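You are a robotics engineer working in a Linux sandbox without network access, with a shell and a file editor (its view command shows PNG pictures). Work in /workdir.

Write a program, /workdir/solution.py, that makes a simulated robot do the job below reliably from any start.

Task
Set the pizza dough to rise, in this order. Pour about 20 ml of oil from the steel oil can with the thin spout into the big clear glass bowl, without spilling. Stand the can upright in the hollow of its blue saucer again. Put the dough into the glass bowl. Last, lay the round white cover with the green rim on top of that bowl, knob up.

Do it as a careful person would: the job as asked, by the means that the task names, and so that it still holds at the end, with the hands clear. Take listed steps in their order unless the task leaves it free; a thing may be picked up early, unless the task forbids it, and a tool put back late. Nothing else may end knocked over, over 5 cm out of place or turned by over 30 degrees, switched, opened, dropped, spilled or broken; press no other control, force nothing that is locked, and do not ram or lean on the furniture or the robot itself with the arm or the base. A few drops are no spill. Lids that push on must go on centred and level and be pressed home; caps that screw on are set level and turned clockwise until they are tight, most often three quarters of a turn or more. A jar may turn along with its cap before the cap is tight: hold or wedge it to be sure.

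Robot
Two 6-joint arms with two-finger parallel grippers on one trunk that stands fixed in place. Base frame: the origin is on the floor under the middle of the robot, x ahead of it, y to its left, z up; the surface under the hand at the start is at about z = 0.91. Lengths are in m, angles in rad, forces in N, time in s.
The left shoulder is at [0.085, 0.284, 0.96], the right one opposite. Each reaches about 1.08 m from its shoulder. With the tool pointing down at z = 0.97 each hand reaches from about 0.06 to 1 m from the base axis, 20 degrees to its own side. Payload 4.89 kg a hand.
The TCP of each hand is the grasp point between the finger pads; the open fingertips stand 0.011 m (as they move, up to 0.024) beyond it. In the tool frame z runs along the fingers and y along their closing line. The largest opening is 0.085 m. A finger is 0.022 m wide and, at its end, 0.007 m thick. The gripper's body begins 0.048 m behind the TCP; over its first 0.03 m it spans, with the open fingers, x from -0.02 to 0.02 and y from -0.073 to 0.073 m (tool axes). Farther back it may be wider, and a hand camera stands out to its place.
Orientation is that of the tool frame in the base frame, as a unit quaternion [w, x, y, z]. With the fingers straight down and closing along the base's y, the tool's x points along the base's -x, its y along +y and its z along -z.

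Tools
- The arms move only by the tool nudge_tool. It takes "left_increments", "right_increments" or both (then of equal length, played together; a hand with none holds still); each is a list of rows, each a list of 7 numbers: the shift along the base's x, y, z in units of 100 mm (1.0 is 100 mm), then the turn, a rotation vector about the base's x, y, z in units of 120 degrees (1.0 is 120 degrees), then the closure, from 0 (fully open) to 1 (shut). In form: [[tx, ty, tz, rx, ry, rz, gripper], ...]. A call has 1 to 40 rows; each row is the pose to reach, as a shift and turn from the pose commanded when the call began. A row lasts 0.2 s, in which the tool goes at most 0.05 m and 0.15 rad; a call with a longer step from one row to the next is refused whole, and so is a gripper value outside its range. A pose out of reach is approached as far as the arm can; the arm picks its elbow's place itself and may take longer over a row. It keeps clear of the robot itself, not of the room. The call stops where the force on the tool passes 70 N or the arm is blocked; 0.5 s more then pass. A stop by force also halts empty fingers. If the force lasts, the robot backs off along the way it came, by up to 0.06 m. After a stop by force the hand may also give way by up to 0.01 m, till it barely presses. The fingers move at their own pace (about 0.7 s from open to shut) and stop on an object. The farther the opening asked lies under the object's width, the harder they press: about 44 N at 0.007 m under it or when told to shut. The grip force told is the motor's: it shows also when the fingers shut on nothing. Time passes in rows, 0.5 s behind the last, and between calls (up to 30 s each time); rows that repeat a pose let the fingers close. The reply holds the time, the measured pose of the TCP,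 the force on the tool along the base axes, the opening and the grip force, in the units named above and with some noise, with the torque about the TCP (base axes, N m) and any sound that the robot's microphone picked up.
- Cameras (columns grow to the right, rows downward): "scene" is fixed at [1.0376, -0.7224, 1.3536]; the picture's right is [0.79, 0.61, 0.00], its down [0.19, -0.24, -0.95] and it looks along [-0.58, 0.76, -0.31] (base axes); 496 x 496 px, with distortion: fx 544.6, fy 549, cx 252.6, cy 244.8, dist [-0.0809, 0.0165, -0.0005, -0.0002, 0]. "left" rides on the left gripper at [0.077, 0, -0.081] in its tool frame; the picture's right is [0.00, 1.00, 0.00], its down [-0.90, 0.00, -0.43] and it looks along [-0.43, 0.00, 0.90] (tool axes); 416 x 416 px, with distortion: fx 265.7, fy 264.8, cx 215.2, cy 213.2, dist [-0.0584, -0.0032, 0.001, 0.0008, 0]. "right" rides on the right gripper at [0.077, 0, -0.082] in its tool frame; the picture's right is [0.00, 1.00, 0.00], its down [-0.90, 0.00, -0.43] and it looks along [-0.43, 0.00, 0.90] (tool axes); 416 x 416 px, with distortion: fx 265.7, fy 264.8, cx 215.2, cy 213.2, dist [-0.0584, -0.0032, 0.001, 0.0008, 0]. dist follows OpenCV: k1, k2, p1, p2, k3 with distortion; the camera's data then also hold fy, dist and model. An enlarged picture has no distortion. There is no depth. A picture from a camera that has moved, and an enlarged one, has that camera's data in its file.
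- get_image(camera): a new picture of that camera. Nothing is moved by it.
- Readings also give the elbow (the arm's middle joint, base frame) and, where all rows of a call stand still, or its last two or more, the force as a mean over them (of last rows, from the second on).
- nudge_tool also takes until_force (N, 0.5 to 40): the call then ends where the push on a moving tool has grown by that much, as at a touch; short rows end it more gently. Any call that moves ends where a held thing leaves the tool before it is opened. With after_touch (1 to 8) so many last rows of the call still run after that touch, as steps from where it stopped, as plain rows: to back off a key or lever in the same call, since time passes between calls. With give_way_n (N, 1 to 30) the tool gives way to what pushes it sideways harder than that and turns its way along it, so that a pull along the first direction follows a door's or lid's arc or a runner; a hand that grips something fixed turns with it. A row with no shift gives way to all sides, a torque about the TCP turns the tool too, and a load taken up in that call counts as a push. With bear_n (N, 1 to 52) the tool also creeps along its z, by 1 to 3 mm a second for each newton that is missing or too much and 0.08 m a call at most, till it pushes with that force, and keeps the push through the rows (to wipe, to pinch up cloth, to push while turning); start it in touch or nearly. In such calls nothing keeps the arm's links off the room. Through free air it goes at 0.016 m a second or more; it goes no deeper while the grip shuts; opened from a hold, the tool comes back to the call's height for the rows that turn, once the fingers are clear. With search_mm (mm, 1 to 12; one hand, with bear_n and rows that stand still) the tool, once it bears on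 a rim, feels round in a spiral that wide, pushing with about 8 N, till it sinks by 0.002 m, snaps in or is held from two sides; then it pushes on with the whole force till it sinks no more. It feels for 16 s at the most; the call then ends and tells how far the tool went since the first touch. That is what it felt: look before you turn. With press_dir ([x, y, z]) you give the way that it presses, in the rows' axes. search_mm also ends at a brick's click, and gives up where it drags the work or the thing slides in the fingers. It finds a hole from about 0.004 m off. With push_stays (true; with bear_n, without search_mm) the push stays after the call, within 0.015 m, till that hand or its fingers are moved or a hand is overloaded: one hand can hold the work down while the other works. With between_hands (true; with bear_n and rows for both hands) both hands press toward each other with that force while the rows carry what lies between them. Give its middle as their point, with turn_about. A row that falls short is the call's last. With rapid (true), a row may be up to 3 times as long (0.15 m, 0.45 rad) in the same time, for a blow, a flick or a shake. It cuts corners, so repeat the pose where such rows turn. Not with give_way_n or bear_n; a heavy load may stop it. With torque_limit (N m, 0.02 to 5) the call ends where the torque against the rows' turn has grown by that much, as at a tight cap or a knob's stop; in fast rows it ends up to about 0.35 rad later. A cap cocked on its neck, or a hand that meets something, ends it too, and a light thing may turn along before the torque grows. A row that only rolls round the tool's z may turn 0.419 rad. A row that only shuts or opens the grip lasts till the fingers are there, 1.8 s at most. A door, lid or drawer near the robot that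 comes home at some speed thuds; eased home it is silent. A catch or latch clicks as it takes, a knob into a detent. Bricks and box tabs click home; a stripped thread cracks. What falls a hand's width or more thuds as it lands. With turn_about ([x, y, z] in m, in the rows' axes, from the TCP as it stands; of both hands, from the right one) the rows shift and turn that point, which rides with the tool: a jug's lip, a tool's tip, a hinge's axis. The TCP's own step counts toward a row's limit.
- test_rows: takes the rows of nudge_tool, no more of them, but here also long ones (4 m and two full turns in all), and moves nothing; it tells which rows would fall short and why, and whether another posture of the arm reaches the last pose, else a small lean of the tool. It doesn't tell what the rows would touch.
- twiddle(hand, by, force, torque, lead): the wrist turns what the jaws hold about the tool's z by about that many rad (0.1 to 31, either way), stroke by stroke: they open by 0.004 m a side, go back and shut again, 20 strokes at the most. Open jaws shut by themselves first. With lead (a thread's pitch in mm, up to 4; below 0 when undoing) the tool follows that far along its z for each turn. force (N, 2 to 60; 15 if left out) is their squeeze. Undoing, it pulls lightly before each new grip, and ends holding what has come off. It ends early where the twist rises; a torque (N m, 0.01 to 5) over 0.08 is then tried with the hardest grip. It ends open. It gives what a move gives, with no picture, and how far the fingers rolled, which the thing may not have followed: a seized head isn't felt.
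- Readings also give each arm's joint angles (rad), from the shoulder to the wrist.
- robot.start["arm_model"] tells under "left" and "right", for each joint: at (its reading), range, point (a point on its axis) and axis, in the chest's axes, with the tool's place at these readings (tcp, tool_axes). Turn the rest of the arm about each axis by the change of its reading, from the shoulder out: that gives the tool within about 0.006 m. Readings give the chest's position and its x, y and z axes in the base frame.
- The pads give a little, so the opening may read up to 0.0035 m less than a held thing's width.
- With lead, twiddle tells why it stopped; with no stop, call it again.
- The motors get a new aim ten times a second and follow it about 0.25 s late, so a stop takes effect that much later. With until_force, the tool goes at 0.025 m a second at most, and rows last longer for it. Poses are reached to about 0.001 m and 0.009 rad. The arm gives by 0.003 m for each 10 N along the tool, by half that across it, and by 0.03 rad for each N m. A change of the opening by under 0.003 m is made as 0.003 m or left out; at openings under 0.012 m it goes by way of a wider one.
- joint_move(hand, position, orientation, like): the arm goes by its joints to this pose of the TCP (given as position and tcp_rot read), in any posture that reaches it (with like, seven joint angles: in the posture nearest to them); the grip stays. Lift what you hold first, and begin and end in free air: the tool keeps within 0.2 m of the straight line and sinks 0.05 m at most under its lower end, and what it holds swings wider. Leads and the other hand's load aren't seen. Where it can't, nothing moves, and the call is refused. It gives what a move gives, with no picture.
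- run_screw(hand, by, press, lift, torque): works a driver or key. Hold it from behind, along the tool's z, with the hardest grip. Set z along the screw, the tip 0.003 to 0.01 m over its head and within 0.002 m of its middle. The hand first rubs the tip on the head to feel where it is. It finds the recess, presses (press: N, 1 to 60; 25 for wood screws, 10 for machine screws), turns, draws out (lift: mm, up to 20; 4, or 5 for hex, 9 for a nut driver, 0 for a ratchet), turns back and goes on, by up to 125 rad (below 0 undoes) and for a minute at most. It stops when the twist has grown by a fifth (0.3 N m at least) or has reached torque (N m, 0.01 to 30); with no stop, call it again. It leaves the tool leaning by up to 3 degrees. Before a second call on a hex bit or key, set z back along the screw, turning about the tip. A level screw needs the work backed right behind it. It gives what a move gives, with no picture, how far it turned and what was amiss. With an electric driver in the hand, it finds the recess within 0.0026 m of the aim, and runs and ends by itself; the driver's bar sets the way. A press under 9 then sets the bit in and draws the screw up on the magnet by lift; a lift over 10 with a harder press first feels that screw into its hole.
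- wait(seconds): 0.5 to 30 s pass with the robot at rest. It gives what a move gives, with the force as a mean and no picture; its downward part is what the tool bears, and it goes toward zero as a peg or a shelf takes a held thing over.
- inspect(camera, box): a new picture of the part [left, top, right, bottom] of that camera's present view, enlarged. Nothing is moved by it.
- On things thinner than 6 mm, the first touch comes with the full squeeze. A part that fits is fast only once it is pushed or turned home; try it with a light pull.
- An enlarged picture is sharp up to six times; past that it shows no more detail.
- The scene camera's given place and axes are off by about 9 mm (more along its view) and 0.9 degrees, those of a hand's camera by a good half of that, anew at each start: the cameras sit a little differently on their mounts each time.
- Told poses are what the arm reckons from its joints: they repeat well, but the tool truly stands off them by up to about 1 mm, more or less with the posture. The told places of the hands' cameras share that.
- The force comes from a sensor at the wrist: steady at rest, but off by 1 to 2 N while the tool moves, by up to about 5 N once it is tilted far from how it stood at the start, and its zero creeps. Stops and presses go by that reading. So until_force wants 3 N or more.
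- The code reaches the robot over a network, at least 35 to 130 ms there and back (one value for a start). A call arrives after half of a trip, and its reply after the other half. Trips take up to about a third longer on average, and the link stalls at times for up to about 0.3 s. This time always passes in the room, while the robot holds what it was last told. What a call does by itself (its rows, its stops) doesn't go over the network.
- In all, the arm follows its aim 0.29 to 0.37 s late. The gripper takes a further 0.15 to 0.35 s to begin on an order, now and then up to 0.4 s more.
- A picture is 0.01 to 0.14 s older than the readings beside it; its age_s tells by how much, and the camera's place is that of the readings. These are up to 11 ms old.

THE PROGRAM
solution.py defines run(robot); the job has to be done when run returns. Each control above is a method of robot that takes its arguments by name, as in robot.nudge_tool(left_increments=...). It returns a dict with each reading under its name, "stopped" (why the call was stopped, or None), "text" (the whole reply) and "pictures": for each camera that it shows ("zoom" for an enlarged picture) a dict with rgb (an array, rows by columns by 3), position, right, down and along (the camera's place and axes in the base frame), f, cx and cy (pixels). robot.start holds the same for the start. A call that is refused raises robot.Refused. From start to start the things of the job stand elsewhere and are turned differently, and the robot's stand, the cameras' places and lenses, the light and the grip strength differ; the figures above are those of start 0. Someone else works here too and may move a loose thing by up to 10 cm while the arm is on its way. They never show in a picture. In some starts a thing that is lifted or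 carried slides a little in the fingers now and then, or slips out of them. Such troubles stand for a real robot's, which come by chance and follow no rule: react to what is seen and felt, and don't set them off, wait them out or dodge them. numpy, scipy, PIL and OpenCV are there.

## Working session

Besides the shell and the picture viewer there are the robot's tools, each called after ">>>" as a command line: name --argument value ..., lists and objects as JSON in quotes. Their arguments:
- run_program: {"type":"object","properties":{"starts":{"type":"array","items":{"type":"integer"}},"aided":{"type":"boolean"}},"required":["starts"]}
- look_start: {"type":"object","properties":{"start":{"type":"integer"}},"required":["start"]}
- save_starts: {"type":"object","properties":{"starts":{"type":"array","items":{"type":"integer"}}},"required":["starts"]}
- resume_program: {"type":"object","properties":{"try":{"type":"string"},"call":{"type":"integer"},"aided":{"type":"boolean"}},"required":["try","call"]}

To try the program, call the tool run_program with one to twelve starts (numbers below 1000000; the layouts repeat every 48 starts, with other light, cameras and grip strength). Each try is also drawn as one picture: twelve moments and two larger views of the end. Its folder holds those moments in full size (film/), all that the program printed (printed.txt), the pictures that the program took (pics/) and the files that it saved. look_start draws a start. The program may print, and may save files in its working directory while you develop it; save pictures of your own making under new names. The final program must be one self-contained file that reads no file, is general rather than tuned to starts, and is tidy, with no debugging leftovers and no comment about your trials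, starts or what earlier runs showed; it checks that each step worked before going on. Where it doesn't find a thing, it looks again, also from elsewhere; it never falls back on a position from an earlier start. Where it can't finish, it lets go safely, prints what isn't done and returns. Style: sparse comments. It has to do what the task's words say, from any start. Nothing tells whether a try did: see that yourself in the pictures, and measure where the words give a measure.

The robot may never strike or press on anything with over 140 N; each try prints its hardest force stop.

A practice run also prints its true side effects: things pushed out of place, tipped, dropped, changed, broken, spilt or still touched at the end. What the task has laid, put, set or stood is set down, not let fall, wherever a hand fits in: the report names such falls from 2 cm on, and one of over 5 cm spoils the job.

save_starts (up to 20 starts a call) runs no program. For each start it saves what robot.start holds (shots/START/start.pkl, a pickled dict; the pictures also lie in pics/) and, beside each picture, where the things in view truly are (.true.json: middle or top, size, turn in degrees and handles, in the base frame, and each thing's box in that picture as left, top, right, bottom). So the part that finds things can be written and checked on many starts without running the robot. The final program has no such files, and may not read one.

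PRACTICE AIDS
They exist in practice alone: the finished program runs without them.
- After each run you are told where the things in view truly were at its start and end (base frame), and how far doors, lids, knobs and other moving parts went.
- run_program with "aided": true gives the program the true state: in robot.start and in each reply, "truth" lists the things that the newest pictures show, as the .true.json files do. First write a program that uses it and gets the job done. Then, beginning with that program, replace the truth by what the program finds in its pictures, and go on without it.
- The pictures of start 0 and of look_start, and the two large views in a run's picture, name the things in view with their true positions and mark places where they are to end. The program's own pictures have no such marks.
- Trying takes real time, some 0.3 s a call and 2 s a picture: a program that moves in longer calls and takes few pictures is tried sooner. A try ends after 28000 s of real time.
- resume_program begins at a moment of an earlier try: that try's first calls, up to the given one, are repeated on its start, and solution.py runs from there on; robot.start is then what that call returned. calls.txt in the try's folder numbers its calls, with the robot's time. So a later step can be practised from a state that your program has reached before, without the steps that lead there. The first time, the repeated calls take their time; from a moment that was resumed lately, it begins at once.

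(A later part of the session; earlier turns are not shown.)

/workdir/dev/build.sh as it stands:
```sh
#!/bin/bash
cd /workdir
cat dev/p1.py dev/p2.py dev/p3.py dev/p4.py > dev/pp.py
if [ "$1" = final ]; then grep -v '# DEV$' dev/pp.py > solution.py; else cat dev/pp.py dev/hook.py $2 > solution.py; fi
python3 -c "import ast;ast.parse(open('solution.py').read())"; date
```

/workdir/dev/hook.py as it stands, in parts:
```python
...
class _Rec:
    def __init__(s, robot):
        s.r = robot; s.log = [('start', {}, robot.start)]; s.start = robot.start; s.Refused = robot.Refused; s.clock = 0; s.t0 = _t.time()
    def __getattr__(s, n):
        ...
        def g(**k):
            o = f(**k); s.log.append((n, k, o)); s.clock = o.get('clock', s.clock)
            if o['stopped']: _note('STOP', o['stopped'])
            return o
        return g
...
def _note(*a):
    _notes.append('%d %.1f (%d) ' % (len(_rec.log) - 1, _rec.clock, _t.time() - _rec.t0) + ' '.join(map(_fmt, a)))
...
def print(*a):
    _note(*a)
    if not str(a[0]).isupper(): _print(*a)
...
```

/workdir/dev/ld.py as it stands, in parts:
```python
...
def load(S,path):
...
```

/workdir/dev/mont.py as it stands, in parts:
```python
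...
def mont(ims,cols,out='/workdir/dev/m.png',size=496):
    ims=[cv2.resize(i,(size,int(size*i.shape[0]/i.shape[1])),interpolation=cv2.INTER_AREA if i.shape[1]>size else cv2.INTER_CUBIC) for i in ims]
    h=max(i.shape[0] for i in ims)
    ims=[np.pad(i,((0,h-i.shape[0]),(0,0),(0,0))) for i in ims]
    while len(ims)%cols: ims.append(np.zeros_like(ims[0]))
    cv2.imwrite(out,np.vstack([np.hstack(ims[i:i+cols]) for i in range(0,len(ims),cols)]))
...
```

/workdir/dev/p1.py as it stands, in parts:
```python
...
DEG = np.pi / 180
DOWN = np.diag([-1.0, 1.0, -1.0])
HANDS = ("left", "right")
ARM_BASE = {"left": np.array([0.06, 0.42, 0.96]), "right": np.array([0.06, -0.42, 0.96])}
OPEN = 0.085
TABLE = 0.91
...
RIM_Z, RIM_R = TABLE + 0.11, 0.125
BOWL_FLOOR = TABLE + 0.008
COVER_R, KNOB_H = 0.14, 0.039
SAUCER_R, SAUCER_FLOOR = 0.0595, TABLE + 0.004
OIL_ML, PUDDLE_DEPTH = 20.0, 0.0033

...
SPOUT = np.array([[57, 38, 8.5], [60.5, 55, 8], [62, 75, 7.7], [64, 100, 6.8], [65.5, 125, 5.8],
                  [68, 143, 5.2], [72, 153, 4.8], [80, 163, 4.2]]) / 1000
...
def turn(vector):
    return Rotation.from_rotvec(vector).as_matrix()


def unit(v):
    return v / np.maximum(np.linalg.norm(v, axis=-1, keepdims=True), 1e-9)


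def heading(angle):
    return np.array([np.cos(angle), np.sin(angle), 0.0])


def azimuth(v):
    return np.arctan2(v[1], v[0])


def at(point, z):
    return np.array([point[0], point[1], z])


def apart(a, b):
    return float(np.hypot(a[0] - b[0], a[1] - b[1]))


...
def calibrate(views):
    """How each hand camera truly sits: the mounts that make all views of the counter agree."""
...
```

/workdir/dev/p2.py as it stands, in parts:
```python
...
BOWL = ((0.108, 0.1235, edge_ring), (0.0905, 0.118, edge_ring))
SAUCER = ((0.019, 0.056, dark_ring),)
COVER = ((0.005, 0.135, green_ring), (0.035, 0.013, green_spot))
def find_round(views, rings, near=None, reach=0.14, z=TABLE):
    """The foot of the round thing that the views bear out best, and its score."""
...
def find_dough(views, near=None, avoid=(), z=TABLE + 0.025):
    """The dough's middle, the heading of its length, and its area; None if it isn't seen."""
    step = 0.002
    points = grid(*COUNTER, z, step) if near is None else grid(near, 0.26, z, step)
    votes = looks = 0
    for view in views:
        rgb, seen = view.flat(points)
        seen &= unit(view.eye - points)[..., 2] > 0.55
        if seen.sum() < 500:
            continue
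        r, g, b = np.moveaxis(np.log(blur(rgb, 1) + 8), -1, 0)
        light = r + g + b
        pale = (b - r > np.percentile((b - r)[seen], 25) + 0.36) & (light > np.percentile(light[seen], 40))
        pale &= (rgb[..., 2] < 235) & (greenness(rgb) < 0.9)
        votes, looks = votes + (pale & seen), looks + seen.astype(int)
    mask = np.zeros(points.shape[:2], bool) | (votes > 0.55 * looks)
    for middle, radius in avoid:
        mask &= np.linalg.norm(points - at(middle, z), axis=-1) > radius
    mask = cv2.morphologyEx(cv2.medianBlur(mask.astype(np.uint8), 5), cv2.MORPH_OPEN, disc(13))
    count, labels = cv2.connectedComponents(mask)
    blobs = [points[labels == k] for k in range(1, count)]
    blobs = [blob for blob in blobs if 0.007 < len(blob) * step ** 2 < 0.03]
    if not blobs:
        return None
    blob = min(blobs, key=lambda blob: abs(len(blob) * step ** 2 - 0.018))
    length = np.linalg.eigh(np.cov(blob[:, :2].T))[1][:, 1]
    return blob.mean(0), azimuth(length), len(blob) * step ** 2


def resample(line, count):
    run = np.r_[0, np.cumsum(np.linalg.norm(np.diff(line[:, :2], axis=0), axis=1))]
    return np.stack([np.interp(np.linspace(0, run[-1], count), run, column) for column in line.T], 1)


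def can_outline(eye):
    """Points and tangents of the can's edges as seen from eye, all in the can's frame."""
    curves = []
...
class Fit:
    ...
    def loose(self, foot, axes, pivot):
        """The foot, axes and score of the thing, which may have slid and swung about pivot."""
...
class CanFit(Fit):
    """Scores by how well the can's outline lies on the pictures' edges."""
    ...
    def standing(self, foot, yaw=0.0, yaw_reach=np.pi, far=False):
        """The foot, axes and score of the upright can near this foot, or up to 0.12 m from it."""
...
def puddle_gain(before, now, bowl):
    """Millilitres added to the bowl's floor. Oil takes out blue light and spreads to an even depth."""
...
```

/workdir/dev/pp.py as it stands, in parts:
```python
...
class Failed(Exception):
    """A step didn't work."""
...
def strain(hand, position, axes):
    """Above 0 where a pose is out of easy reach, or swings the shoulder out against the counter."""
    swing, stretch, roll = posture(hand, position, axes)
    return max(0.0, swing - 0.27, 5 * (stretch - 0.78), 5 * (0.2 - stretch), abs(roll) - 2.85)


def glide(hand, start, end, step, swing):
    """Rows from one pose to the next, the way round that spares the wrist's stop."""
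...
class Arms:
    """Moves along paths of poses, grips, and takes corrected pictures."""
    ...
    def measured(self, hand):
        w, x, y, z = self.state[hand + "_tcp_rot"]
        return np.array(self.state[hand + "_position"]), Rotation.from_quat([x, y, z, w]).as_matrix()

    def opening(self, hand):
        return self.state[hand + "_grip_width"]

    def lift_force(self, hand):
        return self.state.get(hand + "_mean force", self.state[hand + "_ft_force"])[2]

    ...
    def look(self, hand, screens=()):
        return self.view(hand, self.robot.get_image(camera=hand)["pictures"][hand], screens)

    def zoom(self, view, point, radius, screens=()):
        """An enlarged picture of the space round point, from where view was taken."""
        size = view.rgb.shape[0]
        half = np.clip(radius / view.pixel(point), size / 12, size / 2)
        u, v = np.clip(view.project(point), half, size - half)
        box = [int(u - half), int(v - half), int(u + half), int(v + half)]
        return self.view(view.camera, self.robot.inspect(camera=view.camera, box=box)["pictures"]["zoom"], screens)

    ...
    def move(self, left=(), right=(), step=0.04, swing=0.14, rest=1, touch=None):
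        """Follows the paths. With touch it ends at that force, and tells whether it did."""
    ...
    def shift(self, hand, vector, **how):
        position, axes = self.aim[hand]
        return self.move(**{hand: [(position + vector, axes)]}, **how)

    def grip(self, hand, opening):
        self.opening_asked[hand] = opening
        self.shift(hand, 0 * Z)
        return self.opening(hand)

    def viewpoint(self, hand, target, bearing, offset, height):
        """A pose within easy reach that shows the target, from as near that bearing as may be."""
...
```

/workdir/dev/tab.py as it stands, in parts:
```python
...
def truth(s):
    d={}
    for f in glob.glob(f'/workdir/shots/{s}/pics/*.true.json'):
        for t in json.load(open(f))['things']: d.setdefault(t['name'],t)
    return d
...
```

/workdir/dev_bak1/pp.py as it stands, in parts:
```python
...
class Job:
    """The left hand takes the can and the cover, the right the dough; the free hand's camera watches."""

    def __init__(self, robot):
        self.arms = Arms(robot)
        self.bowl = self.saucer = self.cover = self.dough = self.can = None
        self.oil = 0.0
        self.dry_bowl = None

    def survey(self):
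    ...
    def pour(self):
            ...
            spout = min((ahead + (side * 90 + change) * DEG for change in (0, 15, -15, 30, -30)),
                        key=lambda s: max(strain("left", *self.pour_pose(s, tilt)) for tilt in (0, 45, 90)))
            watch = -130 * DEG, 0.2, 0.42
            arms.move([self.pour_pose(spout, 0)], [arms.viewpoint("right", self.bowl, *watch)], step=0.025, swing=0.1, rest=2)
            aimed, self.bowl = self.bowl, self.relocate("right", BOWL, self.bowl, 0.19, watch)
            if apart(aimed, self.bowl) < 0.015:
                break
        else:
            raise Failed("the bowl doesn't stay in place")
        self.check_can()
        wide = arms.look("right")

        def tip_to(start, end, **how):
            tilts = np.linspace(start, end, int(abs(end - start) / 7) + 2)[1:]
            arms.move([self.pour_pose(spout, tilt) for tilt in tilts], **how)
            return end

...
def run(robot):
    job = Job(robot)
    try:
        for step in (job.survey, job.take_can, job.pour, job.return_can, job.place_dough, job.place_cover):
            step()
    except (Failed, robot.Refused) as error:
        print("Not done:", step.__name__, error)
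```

```bash
cd /workdir; cat > dev/a.py <<'E'
import sys; sys.path.insert(0,'/workdir/dev')
import pp as S, ld, numpy as np, cv2
for run in ('003_start7','004_start7'):
  V,T,L=ld.load(S,run)
  Z=[v for v in V if v.zoom]
  print(run,len(Z),T['glass mixing bowl'])
  ims=[]
  for v in Z:
    o=v.last; q=o['left_tcp_rot']
    print(v.call,v.camera[0],o['clock'],v.T.get('steel oil can',{}).get('tilt'),(o.get('left_mean force') or [0,0,0])[2],end=' | ')
    ims.append(ld.lab(cv2.resize(v.rgb.astype(np.uint8)[...,::-1],(160,160),interpolation=cv2.INTER_AREA),f'{v.call} {o["clock"]}'))
ld.mont(ims,8,size=160)
E
python3 dev/a.py
```

```text
003_start7 30 {'name': 'glass mixing bowl', 'centre': [0.421, -0.069, 0.965], 'size': [0.25, 0.25, 0.111], 'yaw': 84.0, 'tilt': 0, 'foot_top_z': [0.91, 1.021]}
9 r 36.0 20 -2.98 | 10 s 36.0 20 -2.98 | 13 r 38.3 30 -2.86 | 14 s 38.3 30 -2.86 | 17 r 40.4 34 -2.33 | 18 s 40.4 34 -2.33 | 21 r 42.5 38 -2.7 | 22 s 42.5 38 -2.7 | 25 r 44.6 41 -2.53 | 26 s 44.6 41 -2.53 | 29 r 46.8 44 -2.13 | 30 s 46.8 44 -2.13 | 33 r 48.9 47 -2.22 | 34 s 48.9 47 -2.22 | 37 r 51.0 50 -1.98 | 38 s 51.0 50 -1.98 | 41 r 53.0 53 -2.94 | 42 s 53.0 53 -2.94 | 45 r 55.1 56 -2.38 | 46 s 55.1 56 -2.38 | 49 r 57.2 59 -2.12 | 50 s 57.2 59 -2.12 | 53 r 59.3 62 -1.96 | 54 s 59.3 62 -1.96 | 57 r 61.4 65 -2.94 | 58 s 61.4 65 -2.94 | 61 r 63.5 68 -2.67 | 62 s 63.5 68 -2.67 | 66 r 67.0 20 -3.93 | 67 s 67.0 20 -3.93 | 004_start7 46 {'name': 'glass mixing bowl', 'centre': [0.421, -0.069, 0.965], 'size': [0.25, 0.25, 0.111], 'yaw': 84.0, 'tilt': 0, 'foot_top_z': [0.91, 1.021]}
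5 r 36.7 50 0 | 6 r 36.7 50 0 | 9 r 39.8 68 -2.4 | 11 r 40.9 68 -2.43 | 12 s 40.9 68 -2.43 | 14 r 42.1 68 -2.37 | 17 r 44.2 68 -2.35 | 20 r 46.4 68 -2.34 | 23 r 48.5 68 -2.28 | 26 r 50.7 68 -2.2 | 28 r 51.8 68 -2.2 | 29 s 51.8 68 -2.2 | 31 r 53.2 68 -2.19 | 34 r 55.3 68 -2.13 | 37 r 57.5 68 -2.1 | 40 r 59.7 68 -2.03 | 43 r 61.8 68 -2.03 | 45 r 62.9 68 -1.96 | 46 s 62.9 68 -1.96 | 48 r 64.1 68 -1.95 | 51 r 66.3 68 -1.92 | 54 r 72.4 68 -1.83 | 57 r 78.6 68 -1.77 | 60 r 84.7 68 -1.73 | 62 r 87.8 68 -1.7 | 63 s 87.8 68 -1.7 | 65 r 91.0 68 -1.66 | 68 r 97.2 68 -1.59 | 71 r 103.3 68 -1.55 | 74 r 109.5 68 -1.54 | 77 r 115.7 68 -1.52 | 79 r 118.8 68 -1.52 | 80 s 118.8 68 -1.52 | 82 r 122.1 68 -1.52 | 85 r 128.3 68 -1.48 | 88 r 134.5 68 -1.41 | 91 r 140.6 68 -1.4 | 94 r 146.8 68 -1.41 | 96 r 149.9 68 -1.37 | 97 s 149.9 68 -1.37 | 99 r 153.1 68 -1.37 | 102 r 159.2 68 -1.33 | 105 r 165.4 68 -1.33 | 108 r 171.6 68 -1.32 | 112 r 180.2 50 -1.35 | 113 s 180.2 50 -1.35 | 
```

View /workdir/dev/m.png

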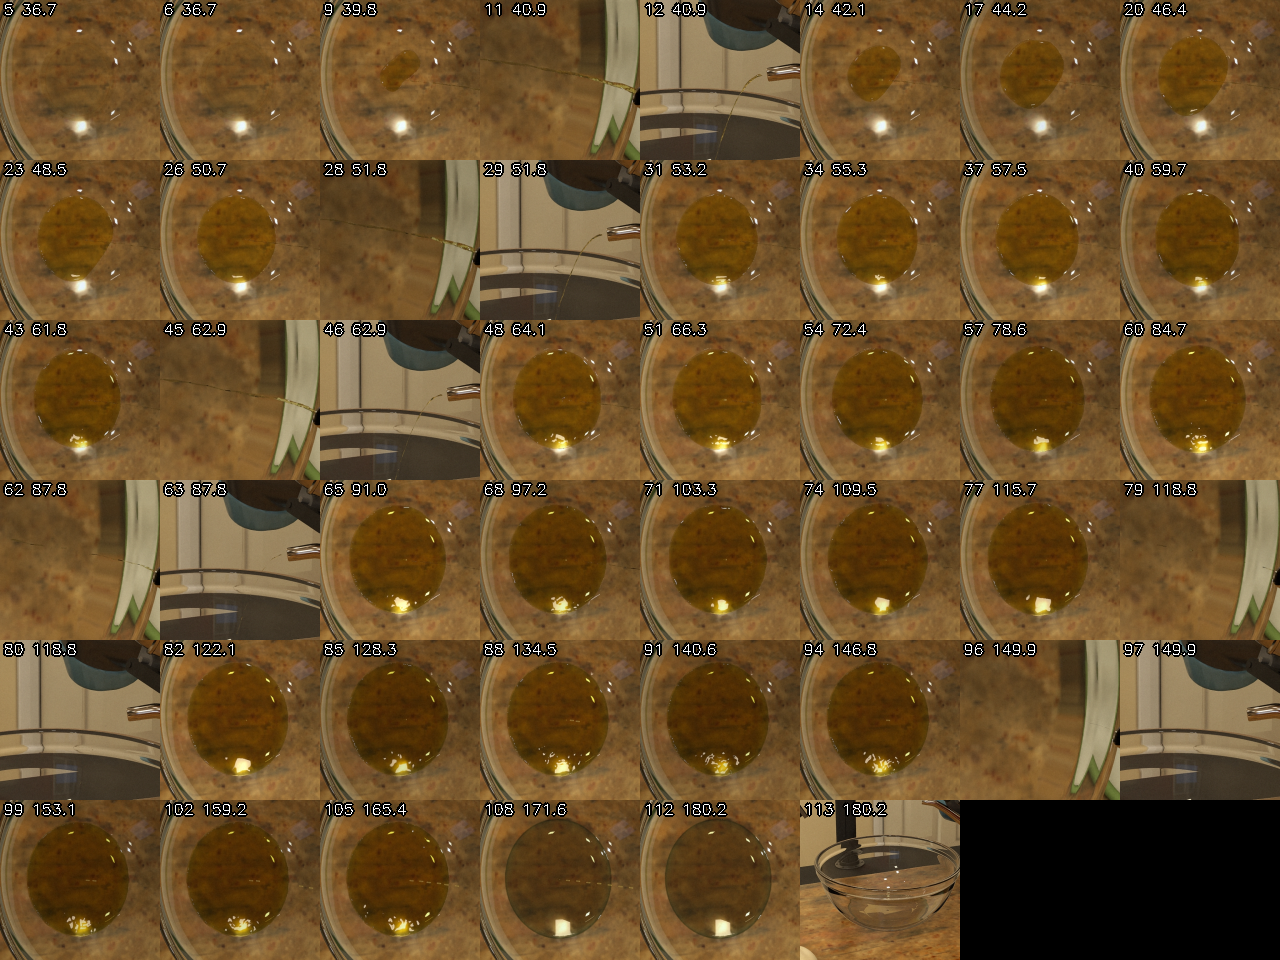

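```bash
cd /workdir; cat > dev/p4.py <<'E'


# ---------------------------------------------------------------- grips and paths

def overhead(x, y, yaw):
    return np.array([x, y, TABLE + 0.39]), turn(yaw * DEG * Z) @ DOWN


SURVEY = [(overhead(0.48, 0.26, 75), overhead(0.48, -0.12, -75)),
          (overhead(0.64, 0.38, -85), overhead(0.62, -0.20, 85)),
          (overhead(0.62, 0.18, 0), overhead(0.62, -0.20, 0)),
          (overhead(0.44, 0.34, 30), overhead(0.42, -0.10, 0)),
          (overhead(0.66, 0.44, 20), overhead(0.60, -0.42, -20))]
PARK = {"left": overhead(0.5, 0.35, 0), "right": overhead(0.5, -0.35, 0)}
CAN_GRIP_Z, CAN_OPENING = 0.115, 0.079
KNOB_GRIP_Z = KNOB_H - 0.002


def can_path(foot, ahead):
    """Poses from over the can in to its grip: the fingers pass inside the spout and the handle."""
    return [(foot + height * Z - back * heading(ahead), turn(ahead * Z) @ turn((pitch - 90) * DEG * Y) @ DOWN)
            for back, height, pitch in ((0.11, 0.29, 78), (0.095, 0.2, 58), (0.072, 0.14, 45),
                                        (0.032, 0.12, 30), (0.003, CAN_GRIP_Z, 30))]


def can_approach(foot, axes):
    side = axes[:, 1] * np.sign(axes[:, 1] @ (foot - ARM_BASE["left"]))
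    return min((can_path(foot, azimuth(side) + skew * DEG) for skew in (0, 4, 8, 12)),
               key=lambda path: max(strain("left", *pose) for pose in path))


def dough_carry(bowl, height):
    """The right hand over the bowl, its camera to one side, leaning as far as the reach needs."""
    out = azimuth(bowl - ARM_BASE["right"])
    upright = turn((out + 80 * DEG) * Z) @ DOWN
    return min(((at(bowl, height), turn(lean * DEG * heading(out - np.pi / 2)) @ upright) for lean in range(0, 46, 5)),
               key=lambda pose: strain("right", *pose))


def knob_poses(cover, bowl):
    """The left hand's axes at the cover and over the bowl: the same lean, camera upward."""
    def axes(yaw, lean):
        return turn(yaw * DEG * Z) @ turn(lean * DEG * Y) @ DOWN

    def effort(lean, first, last):
        return (sum(strain("left", cover + height * Z, axes(first, lean)) for height in (0.04, 0.24))
                + strain("left", at(bowl, RIM_Z + 0.14), axes(last, lean))
                + 1e-5 * (5 * lean + 2 * abs(first + 75) + abs(last + 135)))
    lean, first, last = min(itertools.product(range(10, 56, 5), range(-180, -59, 15), range(-195, -104, 15)),
                            key=lambda choice: effort(*choice))
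    return axes(first, lean), axes(last, lean)


def clear_of(point, obstacle, distance):
    away = at(point - obstacle, 0)
    return point + unit(away) * max(0, distance - np.linalg.norm(away))


# ---------------------------------------------------------------- the job

class Job:
    """The left hand takes the can and the cover, the right the dough; the free hand's camera watches."""

    def __init__(self, robot):
        self.arms = Arms(robot)
        self.troubles = Failed, robot.Refused
        self.bowl = self.saucer = self.can = self.dough = self.cover = None
        self.thing = None  # what is being handled
        self.taken_at = None  # the hand's pose when it gripped that, as long as it holds it
        self.in_hand = None  # its foot and axes in the left hand's frame
        self.oil = 0.0

    def attempt(self, thing, hand, step, needed):
        """Does a step. After a mishap it puts back what it holds, looks round and tries again."""
        self.thing = thing
        for count in range(5):
            try:
                if count or self.bowl is None:
                    self.survey(needed)
                self.arms.working = hand
                step()
                return True
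            except self.troubles as trouble:
                print(f"Trouble with the {thing}: {trouble}")
                if not self.clear_hands():
                    break
        return False

    def clear_hands(self):
        arms, hand = self.arms, self.arms.working
        for _ in range(3):
            try:
                if self.taken_at and arms.opening(hand) > 0.004:
                    self.put_back(hand)
                if hand:
                    self.let_go(hand)
                arms.working = None
                return True
            except self.troubles as trouble:
                print(f"Trouble in letting go: {trouble}")
        return False

    def put_back(self, hand):
        (position, axes), (home, home_axes) = self.arms.aim[hand], self.taken_at
        path = [(home + 0.04 * Z, home_axes)]
        if apart(position, home) > 0.02:
            height = max(home[2] + 0.14, RIM_Z + 0.125)
            path[:0] = (at(position, height), axes), (at(home, height), home_axes)
        self.arms.move(**{hand: path}, step=0.02, swing=0.1)
        self.arms.shift(hand, -0.04 * Z, step=0.003, touch=6)

    def let_go(self, hand):
        arms, self.taken_at = self.arms, None
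        position, axes = arms.aim[hand]
        if self.thing == "can" and axes[2, 2] > -0.8:
            arms.grip(hand, CAN_OPENING)
            path = can_path(position - CAN_GRIP_Z * Z, azimuth(axes[:, 2]))
            arms.move(path[3:1:-1], step=0.012, swing=0.08, rest=0)
            arms.move(path[1::-1], step=0.03, rest=2)
        else:
            arms.grip(hand, 0.065)
            arms.shift(hand, 0.05 * Z, step=0.012, rest=0)
            arms.opening_asked[hand] = OPEN
            arms.move(**{hand: [(at(position, max(position[2] + 0.05, RIM_Z + 0.14)), axes)]}, rest=2)

    # ---- looking

    def survey(self, needed):
        arms = self.arms
        views = [arms.look(hand) for hand in HANDS]
        for left, right in SURVEY:
            arms.move([left], [right], rest=2)
            views += [arms.look(hand) for hand in HANDS]
            if len(views) < 6:
                continue
            mounts, agreeing = calibrate(views)
            if agreeing > 200:
                arms.mounts, seen = mounts, find_things(views)
                if all(name in seen for name in needed):
                    vars(self).update(seen)
                    return
        raise Failed("not all of these were found: " + ", ".join(needed))

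    def held_pose(self):
        position, axes = self.arms.measured("left")
        return position + axes @ self.in_hand[0], axes @ self.in_hand[1]

    def hold(self, foot, thing_axes):
        position, axes = self.arms.measured("left")
        self.in_hand = (foot - position) @ axes, axes.T @ thing_axes

    def holding(self, foot, axes):
        """The left hand's pose that gives what it holds this foot and these axes."""
        hand_axes = axes @ self.in_hand[1].T
        return foot - hand_axes @ self.in_hand[0], hand_axes

    def held_screen(self, fit):
        foot, axes = self.held_pose()
        return [foot + fit.hull @ axes.T]

    def check_hold(self, fit, wide):
        """Measures anew how the thing sits in the left hand."""
        arms = self.arms
        if arms.opening("left") < 0.01:
            raise Failed("it is no longer in the hand")
        foot, axes = self.held_pose()
        views = [arms.look("left"), arms.zoom(wide, foot + axes @ fit.middle, 0.165)]
        foot, axes, score = fit(views).loose(foot, axes, arms.measured("left")[0])
        if score < fit.least:
            raise Failed("it has shifted too far in the hand")
        self.hold(foot, axes)

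    def hover(self, place, rings, watch, fit, path):
        """Follows path(place) until the round thing is seen to be there. Gives its place and the view."""
        arms = self.arms
        (bearing, offset, height), (level, radius, _) = watch, rings[0]
        changes = [0, 25, -25, 50]
        for _ in range(7):
            arms.move(path(place), [arms.viewpoint("right", place, bearing + changes[0] * DEG, offset, height)],
                      step=0.03, swing=0.12, rest=2)
            screens = self.held_screen(fit)
            wide = arms.look("right", screens)
            rough, _ = find_round([wide], rings, place)
            found, score = find_round([arms.zoom(wide, rough + level * Z, radius + 0.04, screens)], rings, rough, 0.02)
            if score < 0.2:
                changes = changes[1:] + changes[:1]
            elif apart(found, place) < 0.015:
                self.check_hold(fit, wide)
                return found, wide
            else:
                place = found
        raise Failed("the place that it is to go to is not to be seen")

    def still_there(self, place, rings, fit, wide):
        level, radius, _ = rings[0]
        view = self.arms.zoom(wide, place + level * Z, radius + 0.04, self.held_screen(fit))
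        found, score = find_round([view], rings, place, 0.02)
        return score > 0.17 and apart(found, place) < 0.007

    # ---- oil

    def oil_bowl(self):
        if self.oil >= ENOUGH_ML:
            self.watch_can(0)
            if self.can_is_home():
                return
        self.take_can()
        for _ in range(4):
            if self.oil < ENOUGH_ML:
                self.pour()
        self.return_can()
        if self.oil < ENOUGH_ML:
            raise Failed("too little oil came out")

    def watch_can(self, change):
        arms = self.arms
        foot = self.can[0] if self.can else at(self.saucer, SAUCER_FLOOR)
        bearing = azimuth(ARM_BASE["left"] - foot) + change * DEG
        arms.opening_asked["left"] = CAN_OPENING
        arms.move([arms.viewpoint("left", foot + 0.09 * Z, bearing, 0.19, 0.3)], [PARK["right"]], rest=2)
        return foot

    def see_can(self, near, yaw=None):
        fit = CanFit([self.arms.look("left")])
        foot, axes, score = fit.standing(near) if yaw is None else fit.standing(near, yaw, 24 * DEG)
        if score < 0.25 and yaw is None:
            foot, axes, score = fit.standing(near, far=True)
        if score > 0.25:
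            self.can = foot, axes
        return score > 0.25

    def can_is_home(self):
        return self.see_can(at(self.saucer, SAUCER_FLOOR)) and apart(self.can[0], self.saucer) < 0.008

    def take_can(self):
        arms = self.arms
        for change in (0, 0, 30, -30, 50):
            aimed = self.watch_can(change)
            if not self.see_can(aimed) or apart(self.can[0], aimed) > 0.04:
                continue
            (foot, axes), path = self.can, can_approach(*self.can)
            arms.move(path[:3], step=0.03, rest=2)
            if self.see_can(foot, azimuth(axes[:, 0])):
                break
            arms.move(path[1::-1], step=0.03, rest=0)
        else:
            raise Failed("it is not to be seen standing")
        arms.move(can_approach(*self.can)[2:], step=0.012, swing=0.08)
        if not 0.054 < arms.grip("left", 0) < 0.068:
            raise Failed("the fingers missed its body")
        self.taken_at = arms.aim["left"]
        self.hold(*self.can)
        arms.shift("left", 0.03 * Z, step=0.008, rest=0)
        arms.shift("left", 0.11 * Z, step=0.02, rest=0)

    def pour_pose(self, bowl, spout, tilt):
        cos, sin = np.cos(tilt * DEG), np.sin(tilt * DEG)
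        tip = at(bowl, RIM_Z + 0.025 + max(0.163 * cos - 0.028 * sin, 0.125 * cos - 0.01 * sin, 0.015))
        axes = turn(spout * Z) @ turn(tilt * DEG * Y)
        return self.holding(tip - 0.03 * heading(spout) - axes @ (SPOUT[-1, :2] @ [X, Z]), axes)

    def spout_heading(self, bowl):
        square = azimuth(bowl - ARM_BASE["left"]) + (10 + 90 * np.sign(self.in_hand[1][1, 0])) * DEG
        return min((square + change * DEG for change in (0, 15, -15, 30, -30)),
                   key=lambda spout: max(strain("left", *self.pour_pose(bowl, spout, tilt)) for tilt in (0, 45, 90)))

    def pour(self):
        """Tips the can until a thin stream runs, and back when the puddle is large enough."""
        arms = self.arms
        self.bowl, wide = self.hover(self.bowl, BOWL, (-130 * DEG, 0.2, 0.42), CanFit,
                                     lambda bowl: [self.pour_pose(bowl, self.spout_heading(bowl), 0)])
        bowl, spout, earlier = self.bowl, self.spout_heading(self.bowl), self.oil

        def tip(start, end, rest):
            tilts = np.linspace(start, end, int(abs(end - start) / 7) + 2)[1:]
            arms.move([self.pour_pose(bowl, spout, tilt) for tilt in tilts], rest=rest)
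            return end

        def bowl_view():
            return arms.zoom(wide, at(bowl, BOWL_FLOOR), 0.11)

        def measure():
            view = bowl_view()
            in_place = find_round([view], BOWL, bowl, 0.004)[1] > 0.65 * rim
            if in_place:
                self.oil = max(self.oil, earlier + puddle_gain(before, view, bowl))
            return in_place

        tilt = tip(0, 15, 1)
        before, history = bowl_view(), []
        rim = max(find_round([before], BOWL, bowl, 0.004)[1], 0.28)
        for _ in range(80):
            if not measure():
                break
            history = history[-3:] + [(arms.state["clock"], self.oil)]
            flow = (self.oil - history[0][1]) / max(arms.state["clock"] - history[0][0], 0.5)
            print("POUR", tilt, round(self.oil, 1), round(flow, 2), arms.state.get("left_mean force"))  # DEV
            if self.oil + 2 * min(flow, 2.2) >= OIL_ML or (tilt >= 95 and flow < 0.05):
                break
            more = 5 if self.oil < earlier + 0.3 else 1.5 if flow < 0.8 else 0
            tilt = tip(tilt, min(tilt + more, 95), 0)
        tilt = tip(tilt, max(tilt - 25, 0), 5)
        measure()
        tip(tilt, 0, 1)
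        print(f"About {self.oil:.0f} ml of oil are in the bowl.")

    def return_can(self):
        arms = self.arms

        def over(saucer, *heights):
            return [self.holding(at(saucer, SAUCER_FLOOR + height), self.can[1]) for height in heights]

        for _ in range(4):
            self.saucer, wide = self.hover(self.saucer, SAUCER, (-100 * DEG, 0.33, 0.42), CanFit,
                                           lambda saucer: over(saucer, 0.135))
            arms.move(over(self.saucer, 0.12, 0.04), step=0.02, swing=0.08)
            if self.still_there(self.saucer, SAUCER, CanFit, wide):
                break
        else:
            raise Failed("its saucer doesn't stay in place")
        self.check_hold(CanFit, wide)
        arms.move(over(self.saucer, 0.03, 0.012), step=0.008, swing=0.05)
        if not arms.shift("left", -0.025 * Z, step=0.0015, touch=4):
            raise Failed("it met no saucer")
        self.let_go("left")
        if not self.can_is_home():
            raise Failed("it doesn't stand in its saucer")

    # ---- dough

    def see_dough(self, near, z=TABLE + 0.025):
        found = find_dough([self.arms.look("right")], near, [(self.cover, COVER_R + 0.01)], z)
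        if not found:
            raise Failed("it is not where it was expected")
        self.dough = found
        return apart(found[0], near)

    def take_dough(self):
        """Sinks the open fingers into the dough on both sides, then shuts them."""
        arms = self.arms
        watch = arms.viewpoint("left", self.bowl, 80 * DEG, 0.33, 0.46)
        for _ in range(6):
            middle, length = self.dough
            yaw = length if heading(length) @ (self.bowl - middle) > 0 else length + np.pi  # camera away from the bowl
            axes = min((turn(angle * Z) @ DOWN for angle in (yaw, yaw + np.pi)),
                       key=lambda axes: strain("right", middle, axes))
            for height in (0.2, 0.075):
                arms.move([watch], [(at(self.dough[0], TABLE + height), axes)], step=0.035, rest=2)
                if self.see_dough(self.dough[0]) > 0.015:
                    arms.shift("right", (0.2 - height) * Z, rest=0)
                    break
            else:
                break
        else:
            raise Failed("it doesn't stay in place")
        empty = arms.lift_force("right")
        arms.move(right=[(at(self.dough[0], TABLE + height), axes) for height in (0.065, 0.02)], step=0.006)
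        arms.grip("right", 0)
        self.taken_at = at(self.dough[0], TABLE + 0.05), axes
        arms.shift("right", 0.025 * Z, step=0.004)
        arms.shift("right", 0.06 * Z, step=0.01, rest=2)
        print("DOUGH", arms.opening("right"), arms.lift_force("right") - empty)  # DEV
        if arms.lift_force("right") > empty - 4:
            raise Failed("it didn't come along")

    def place_dough(self):
        arms = self.arms
        if apart(self.dough[0], self.bowl) < 0.06:
            return
        self.take_dough()
        carry = RIM_Z + 0.125
        arms.shift("right", (carry - arms.aim["right"][0][2]) * Z, step=0.03, rest=0)
        for _ in range(4):
            arms.move(right=[dough_carry(self.bowl, carry)], step=0.03, rest=2)
            aimed, (found, score) = self.bowl, find_round([arms.look(hand) for hand in HANDS], BOWL, self.bowl)
            if score > 0.17:
                self.bowl = found
                if apart(found, aimed) < 0.015:
                    break
        else:
            raise Failed("the bowl is not to be seen under it")
        arms.move(right=[(at(self.bowl, BOWL_FLOOR + 0.1), arms.aim["right"][1])], step=0.02, rest=0)
        arms.shift("right", -0.06 * Z, step=0.004, touch=7)
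        self.let_go("right")
        arms.move(right=[arms.viewpoint("right", self.bowl, -100 * DEG, 0.1, 0.4)], rest=2)
        found, score = find_round([arms.look(hand) for hand in HANDS], BOWL, self.bowl)
        if score < 0.17 or self.see_dough(found, BOWL_FLOOR + 0.035) > 0.05:
            raise Failed("it isn't in the bowl")
        self.bowl = found

    # ---- cover

    def take_cover(self):
        arms = self.arms
        arms.opening_asked["left"] = OPEN
        for _ in range(6):
            axes, last_axes = knob_poses(self.cover, self.bowl)
            for height in (max(TABLE + 0.28 - self.cover[2], 0.14), 0.1):
                arms.move([(self.cover + height * Z, axes)], [PARK["right"]], rest=2)
                aimed = self.cover
                self.cover, score = find_round([arms.look("left")], COVER, aimed, z=aimed[2])
                if score < 0.25:
                    raise Failed("it is not where it was expected")
                if apart(aimed, self.cover) > 0.015:
                    arms.move([(at(aimed, TABLE + 0.28), axes)], rest=0)
                    break
            else:
                break
        else:
            raise Failed("it doesn't stay in place")
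        arms.move([(self.cover + height * Z, axes) for height in (0.08, KNOB_GRIP_Z)], step=0.012)
        if not 0.03 < arms.grip("left", 0) < 0.045:
            raise Failed("the fingers missed its knob")
        self.taken_at = arms.aim["left"]
        self.hold(self.cover, np.eye(3))
        return last_axes @ axes.T

    def place_cover(self):
        arms = self.arms
        level = self.take_cover()
        position, axes = arms.aim["left"]
        carry, forward = RIM_Z + 0.09, max(0, 0.35 - position[0]) * X  # away from the shoulder
        arms.move([(position + 0.01 * Z, axes), (position + 0.03 * Z + forward, axes)], step=0.012, rest=0)
        tip = self.can[0] + SPOUT[-1, 0] * self.can[1][:, 0]

        def path(bowl):
            foot, axes = self.held_pose()
            start, end = at(foot, carry), clear_of(at(bowl, carry), tip, COVER_R + 0.04)
            room = min(0.27, apart(end, self.can[0]))
            rows = glide("left", self.holding(start, axes), self.holding(end, level), 0.08, 0.33)
            return [self.holding(start, axes), *[(clear_of(p, self.can[0], room), r) for p, r in rows[:-1]], rows[-1]]

        for _ in range(4):
            self.bowl, wide = self.hover(self.bowl, BOWL, (-90 * DEG, 0.38, 0.4), CoverFit, path)
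            arms.move([self.holding(at(self.bowl, RIM_Z + 0.03), level)], step=0.015, swing=0.05)
            if self.still_there(self.bowl, BOWL, CoverFit, wide):
                break
        else:
            raise Failed("the bowl doesn't stay in place")
        self.check_hold(CoverFit, wide)
        arms.move([self.holding(at(self.bowl, RIM_Z + 0.012), level)], step=0.008, swing=0.04)
        if not arms.shift("left", -0.035 * Z, step=0.0015, touch=3.5):
            raise Failed("it met no rim")
        self.let_go("left")
        self.cover, score = find_round([arms.look(hand) for hand in HANDS], COVER, self.bowl, z=COVER_SEAT)
        if score < 0.25 or apart(self.cover, self.bowl) > 0.012:
            raise Failed("it doesn't lie squarely on the bowl")


def run(robot):
    job = Job(robot)
    steps = [("oil poured and can put back", "can", "left", job.oil_bowl, ("bowl", "saucer", "dough", "cover")),
             ("dough in the bowl", "dough", "right", job.place_dough, ("bowl", "dough")),
             ("cover on the bowl", "cover", "left", job.place_cover, ("cover",))]
    while steps and job.attempt(*steps[0][1:]):
        del steps[0]
    print("Not done: " + "; ".join(step[0] for step in steps) if steps else "The dough is set to rise.")
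E
python3 - <<'E'
p=open('/workdir/dev/p1.py').read()
p=p.replace('OIL_ML, PUDDLE_DEPTH = 20.0, 0.0033','OIL_ML, ENOUGH_ML, PUDDLE_DEPTH = 20.0, 16.0, 0.0033')
p=p.replace('COVER_R, KNOB_H = 0.14, 0.039','COVER_R, KNOB_H, COVER_SEAT = 0.14, 0.039, RIM_Z - 0.003')
open('/workdir/dev/p1.py','w').write(p)
p=open('/workdir/dev/p2.py').read()
p=p.replace('''"""The dough's middle, the heading of its length, and its area; None if it isn't seen."""''','''"""The dough's middle and the heading of its length; None if it isn't seen."""''')
p=p.replace('''    return blob.mean(0), azimuth(length), len(blob) * step ** 2
''','''    return blob.mean(0), azimuth(length)


def find_things(views):
    found = {"bowl": (find_round(views, BOWL), 0.17), "saucer": (find_round(views, SAUCER), 0.15),
             "cover": (max((find_round(views, COVER, z=z) for z in (TABLE, COVER_SEAT)), key=lambda f: f[1]), 0.25)}
    seen = {name: place for name, ((place, score), least) in found.items() if score > least}
    dough = find_dough(views, avoid=[(seen["cover"], COVER_R + 0.01)] if "cover" in seen else [])
    return {**seen, "dough": dough} if dough else seen
''')
open('/workdir/dev/p2.py','w').write(p)
E
cat > dev/hook_add.txt <<'E'
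E
python3 - <<'E'
p=open('/workdir/dev/hook.py').read()
p=p.replace('''            if o['stopped']: _note('STOP', o['stopped'])
''','''            if o['stopped']: _note('STOP', o['stopped'][:90])
            for _l in o['text'].split('\\n'):
                if 'sound' in _l or 'heard' in _l or 'out of reach' in _l or 'short by' in _l: _note('TEXT', _l)
            for t in o.get('truth', []):
                if t['name'] in ('oil can lid', 'round bowl cover', 'glass mixing bowl', 'blue saucer', 'pizza dough'):
                    s.truth[t['name']] = t
''').replace("s.clock = 0;","s.clock = 0; s.truth = {};")
open('/workdir/dev/hook.py','w').write(p)
E
rm dev/hook_add.txt; dev/build.sh; python3 - <<'E'
import sys,time; sys.path.insert(0,'/workdir/dev')
import pp as S, numpy as np, json, glob
for s in range(20):
    T={}
    for f in glob.glob(f'/workdir/shots/{s}/pics/*.true.json'):
        d=json.load(open(f)); d=d if isinstance(d,list) else d.get('things',d)
        for t in d: T[t['name']]=t
    try:
        c=S.at(T['round bowl cover']['centre'],0.91); b=S.at(T['glass mixing bowl']['centre'],0.91); can=S.at(T['oil can lid']['centre'],0.91); d=T['pizza dough']['centre']
    except KeyError as e: print(s,e); continue
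    t=time.time(); a,l=S.knob_poses(c,b); t=time.time()-t
    p=S.dough_carry(b,1.145)
    print(s,c[:2],b[:2],'lean %.0f yaw %.0f %.0f'%(np.arccos(-a[2,2])/S.DEG,S.azimuth(-a[:,0])/S.DEG,S.azimuth(-l[:,0])/S.DEG),'%.2f %.2f'%(S.strain('left',c+0.04*S.Z,a),S.strain('left',S.at(b,1.16),l)),'dlean %.0f'%(np.arccos(-p[1][2,2])/S.DEG),'tip %.3f cov-can %.3f bowl-dough %.3f bowl-cov %.3f t %.2f'%(S.apart(can+0.08*S.heading(-114*S.DEG),b),S.apart(c,can),S.apart(b,d),S.apart(b,c),t))
E
```

```text
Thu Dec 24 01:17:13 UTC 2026
0 [0.389 0.422] [0.59  0.028] lean 10 yaw -75 -135 0.00 0.00 dlean 0 tip 0.182 cov-can 0.311 bowl-dough 0.300 bowl-cov 0.442 t 0.08
1 [0.411 0.279] [ 0.573 -0.082] lean 10 yaw -75 -135 0.00 0.00 dlean 0 tip 0.261 cov-can 0.308 bowl-dough 0.243 bowl-cov 0.396 t 0.08
2 [0.388 0.451] [ 0.439 -0.021] lean 20 yaw -75 -135 0.00 0.00 dlean 0 tip 0.297 cov-can 0.327 bowl-dough 0.281 bowl-cov 0.475 t 0.08
3 [0.358 0.48 ] [ 0.738 -0.003] lean 30 yaw -75 -135 0.00 0.00 dlean 10 tip 0.233 cov-can 0.367 bowl-dough 0.317 bowl-cov 0.615 t 0.08
4 [0.305 0.361] [ 0.708 -0.054] lean 15 yaw -75 -165 0.00 0.00 dlean 0 tip 0.244 cov-can 0.337 bowl-dough 0.328 bowl-cov 0.578 t 0.08
5 [0.362 0.502] [0.726 0.088] lean 35 yaw -75 -135 0.00 0.00 dlean 15 tip 0.191 cov-can 0.349 bowl-dough 0.347 bowl-cov 0.551 t 0.08
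6 [0.338 0.384] [ 0.478 -0.001] lean 10 yaw -75 -135 0.00 0.00 dlean 0 tip 0.231 cov-can 0.297 bowl-dough 0.273 bowl-cov 0.410 t 0.08
7 [0.407 0.263] [ 0.421 -0.069] lean 10 yaw -75 -135 0.00 0.00 dlean 0 tip 0.308 cov-can 0.260 bowl-dough 0.292 bowl-cov 0.332 t 0.08
8 [0.398 0.362] [ 0.631 -0.057] lean 10 yaw -75 -135 0.00 0.00 dlean 0 tip 0.212 cov-can 0.299 bowl-dough 0.271 bowl-cov 0.479 t 0.08
9 [0.373 0.123] [0.716 0.025] lean 10 yaw -75 -135 0.00 0.00 dlean 10 tip 0.198 cov-can 0.331 bowl-dough 0.331 bowl-cov 0.357 t 0.08
10 'oil can lid'
11 [0.31  0.424] [ 0.381 -0.074] lean 20 yaw -75 -135 0.00 0.00 dlean 0 tip 0.305 cov-can 0.363 bowl-dough 0.282 bowl-cov 0.503 t 0.08
12 [0.323 0.188] [ 0.734 -0.023] lean 15 yaw -75 -165 0.00 0.00 dlean 5 tip 0.274 cov-can 0.306 bowl-dough 0.329 bowl-cov 0.462 t 0.08
13 [0.439 0.381] [ 0.481 -0.077] lean 10 yaw -75 -135 0.00 0.00 dlean 0 tip 0.307 cov-can 0.316 bowl-dough 0.280 bowl-cov 0.460 t 0.08
14 [0.375 0.499] [0.606 0.022] lean 30 yaw -75 -135 0.00 0.00 dlean 0 tip 0.234 cov-can 0.337 bowl-dough 0.246 bowl-cov 0.530 t 0.08
15 [0.342 0.232] [ 0.71  -0.036] lean 10 yaw -75 -180 0.00 0.00 dlean 0 tip 0.253 cov-can 0.326 bowl-dough 0.275 bowl-cov 0.455 t 0.08
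16 [0.348 0.389] [ 0.429 -0.004] lean 10 yaw -75 -135 0.00 0.00 dlean 0 tip 0.292 cov-can 0.336 bowl-dough 0.301 bowl-cov 0.401 t 0.08
17 [0.395 0.451] [ 0.375 -0.004] lean 20 yaw -75 -135 0.00 0.00 dlean 0 tip 0.332 cov-can 0.321 bowl-dough 0.329 bowl-cov 0.455 t 0.08
18 [0.325 0.338] [ 0.443 -0.004] lean 10 yaw -75 -135 0.00 0.00 dlean 0 tip 0.251 cov-can 0.296 bowl-dough 0.277 bowl-cov 0.362 t 0.08
19 [0.347 0.407] [0.421 0.017] lean 10 yaw -75 -135 0.00 0.00 dlean 0 tip 0.248 cov-can 0.297 bowl-dough 0.304 bowl-cov 0.397 t 0.08
```

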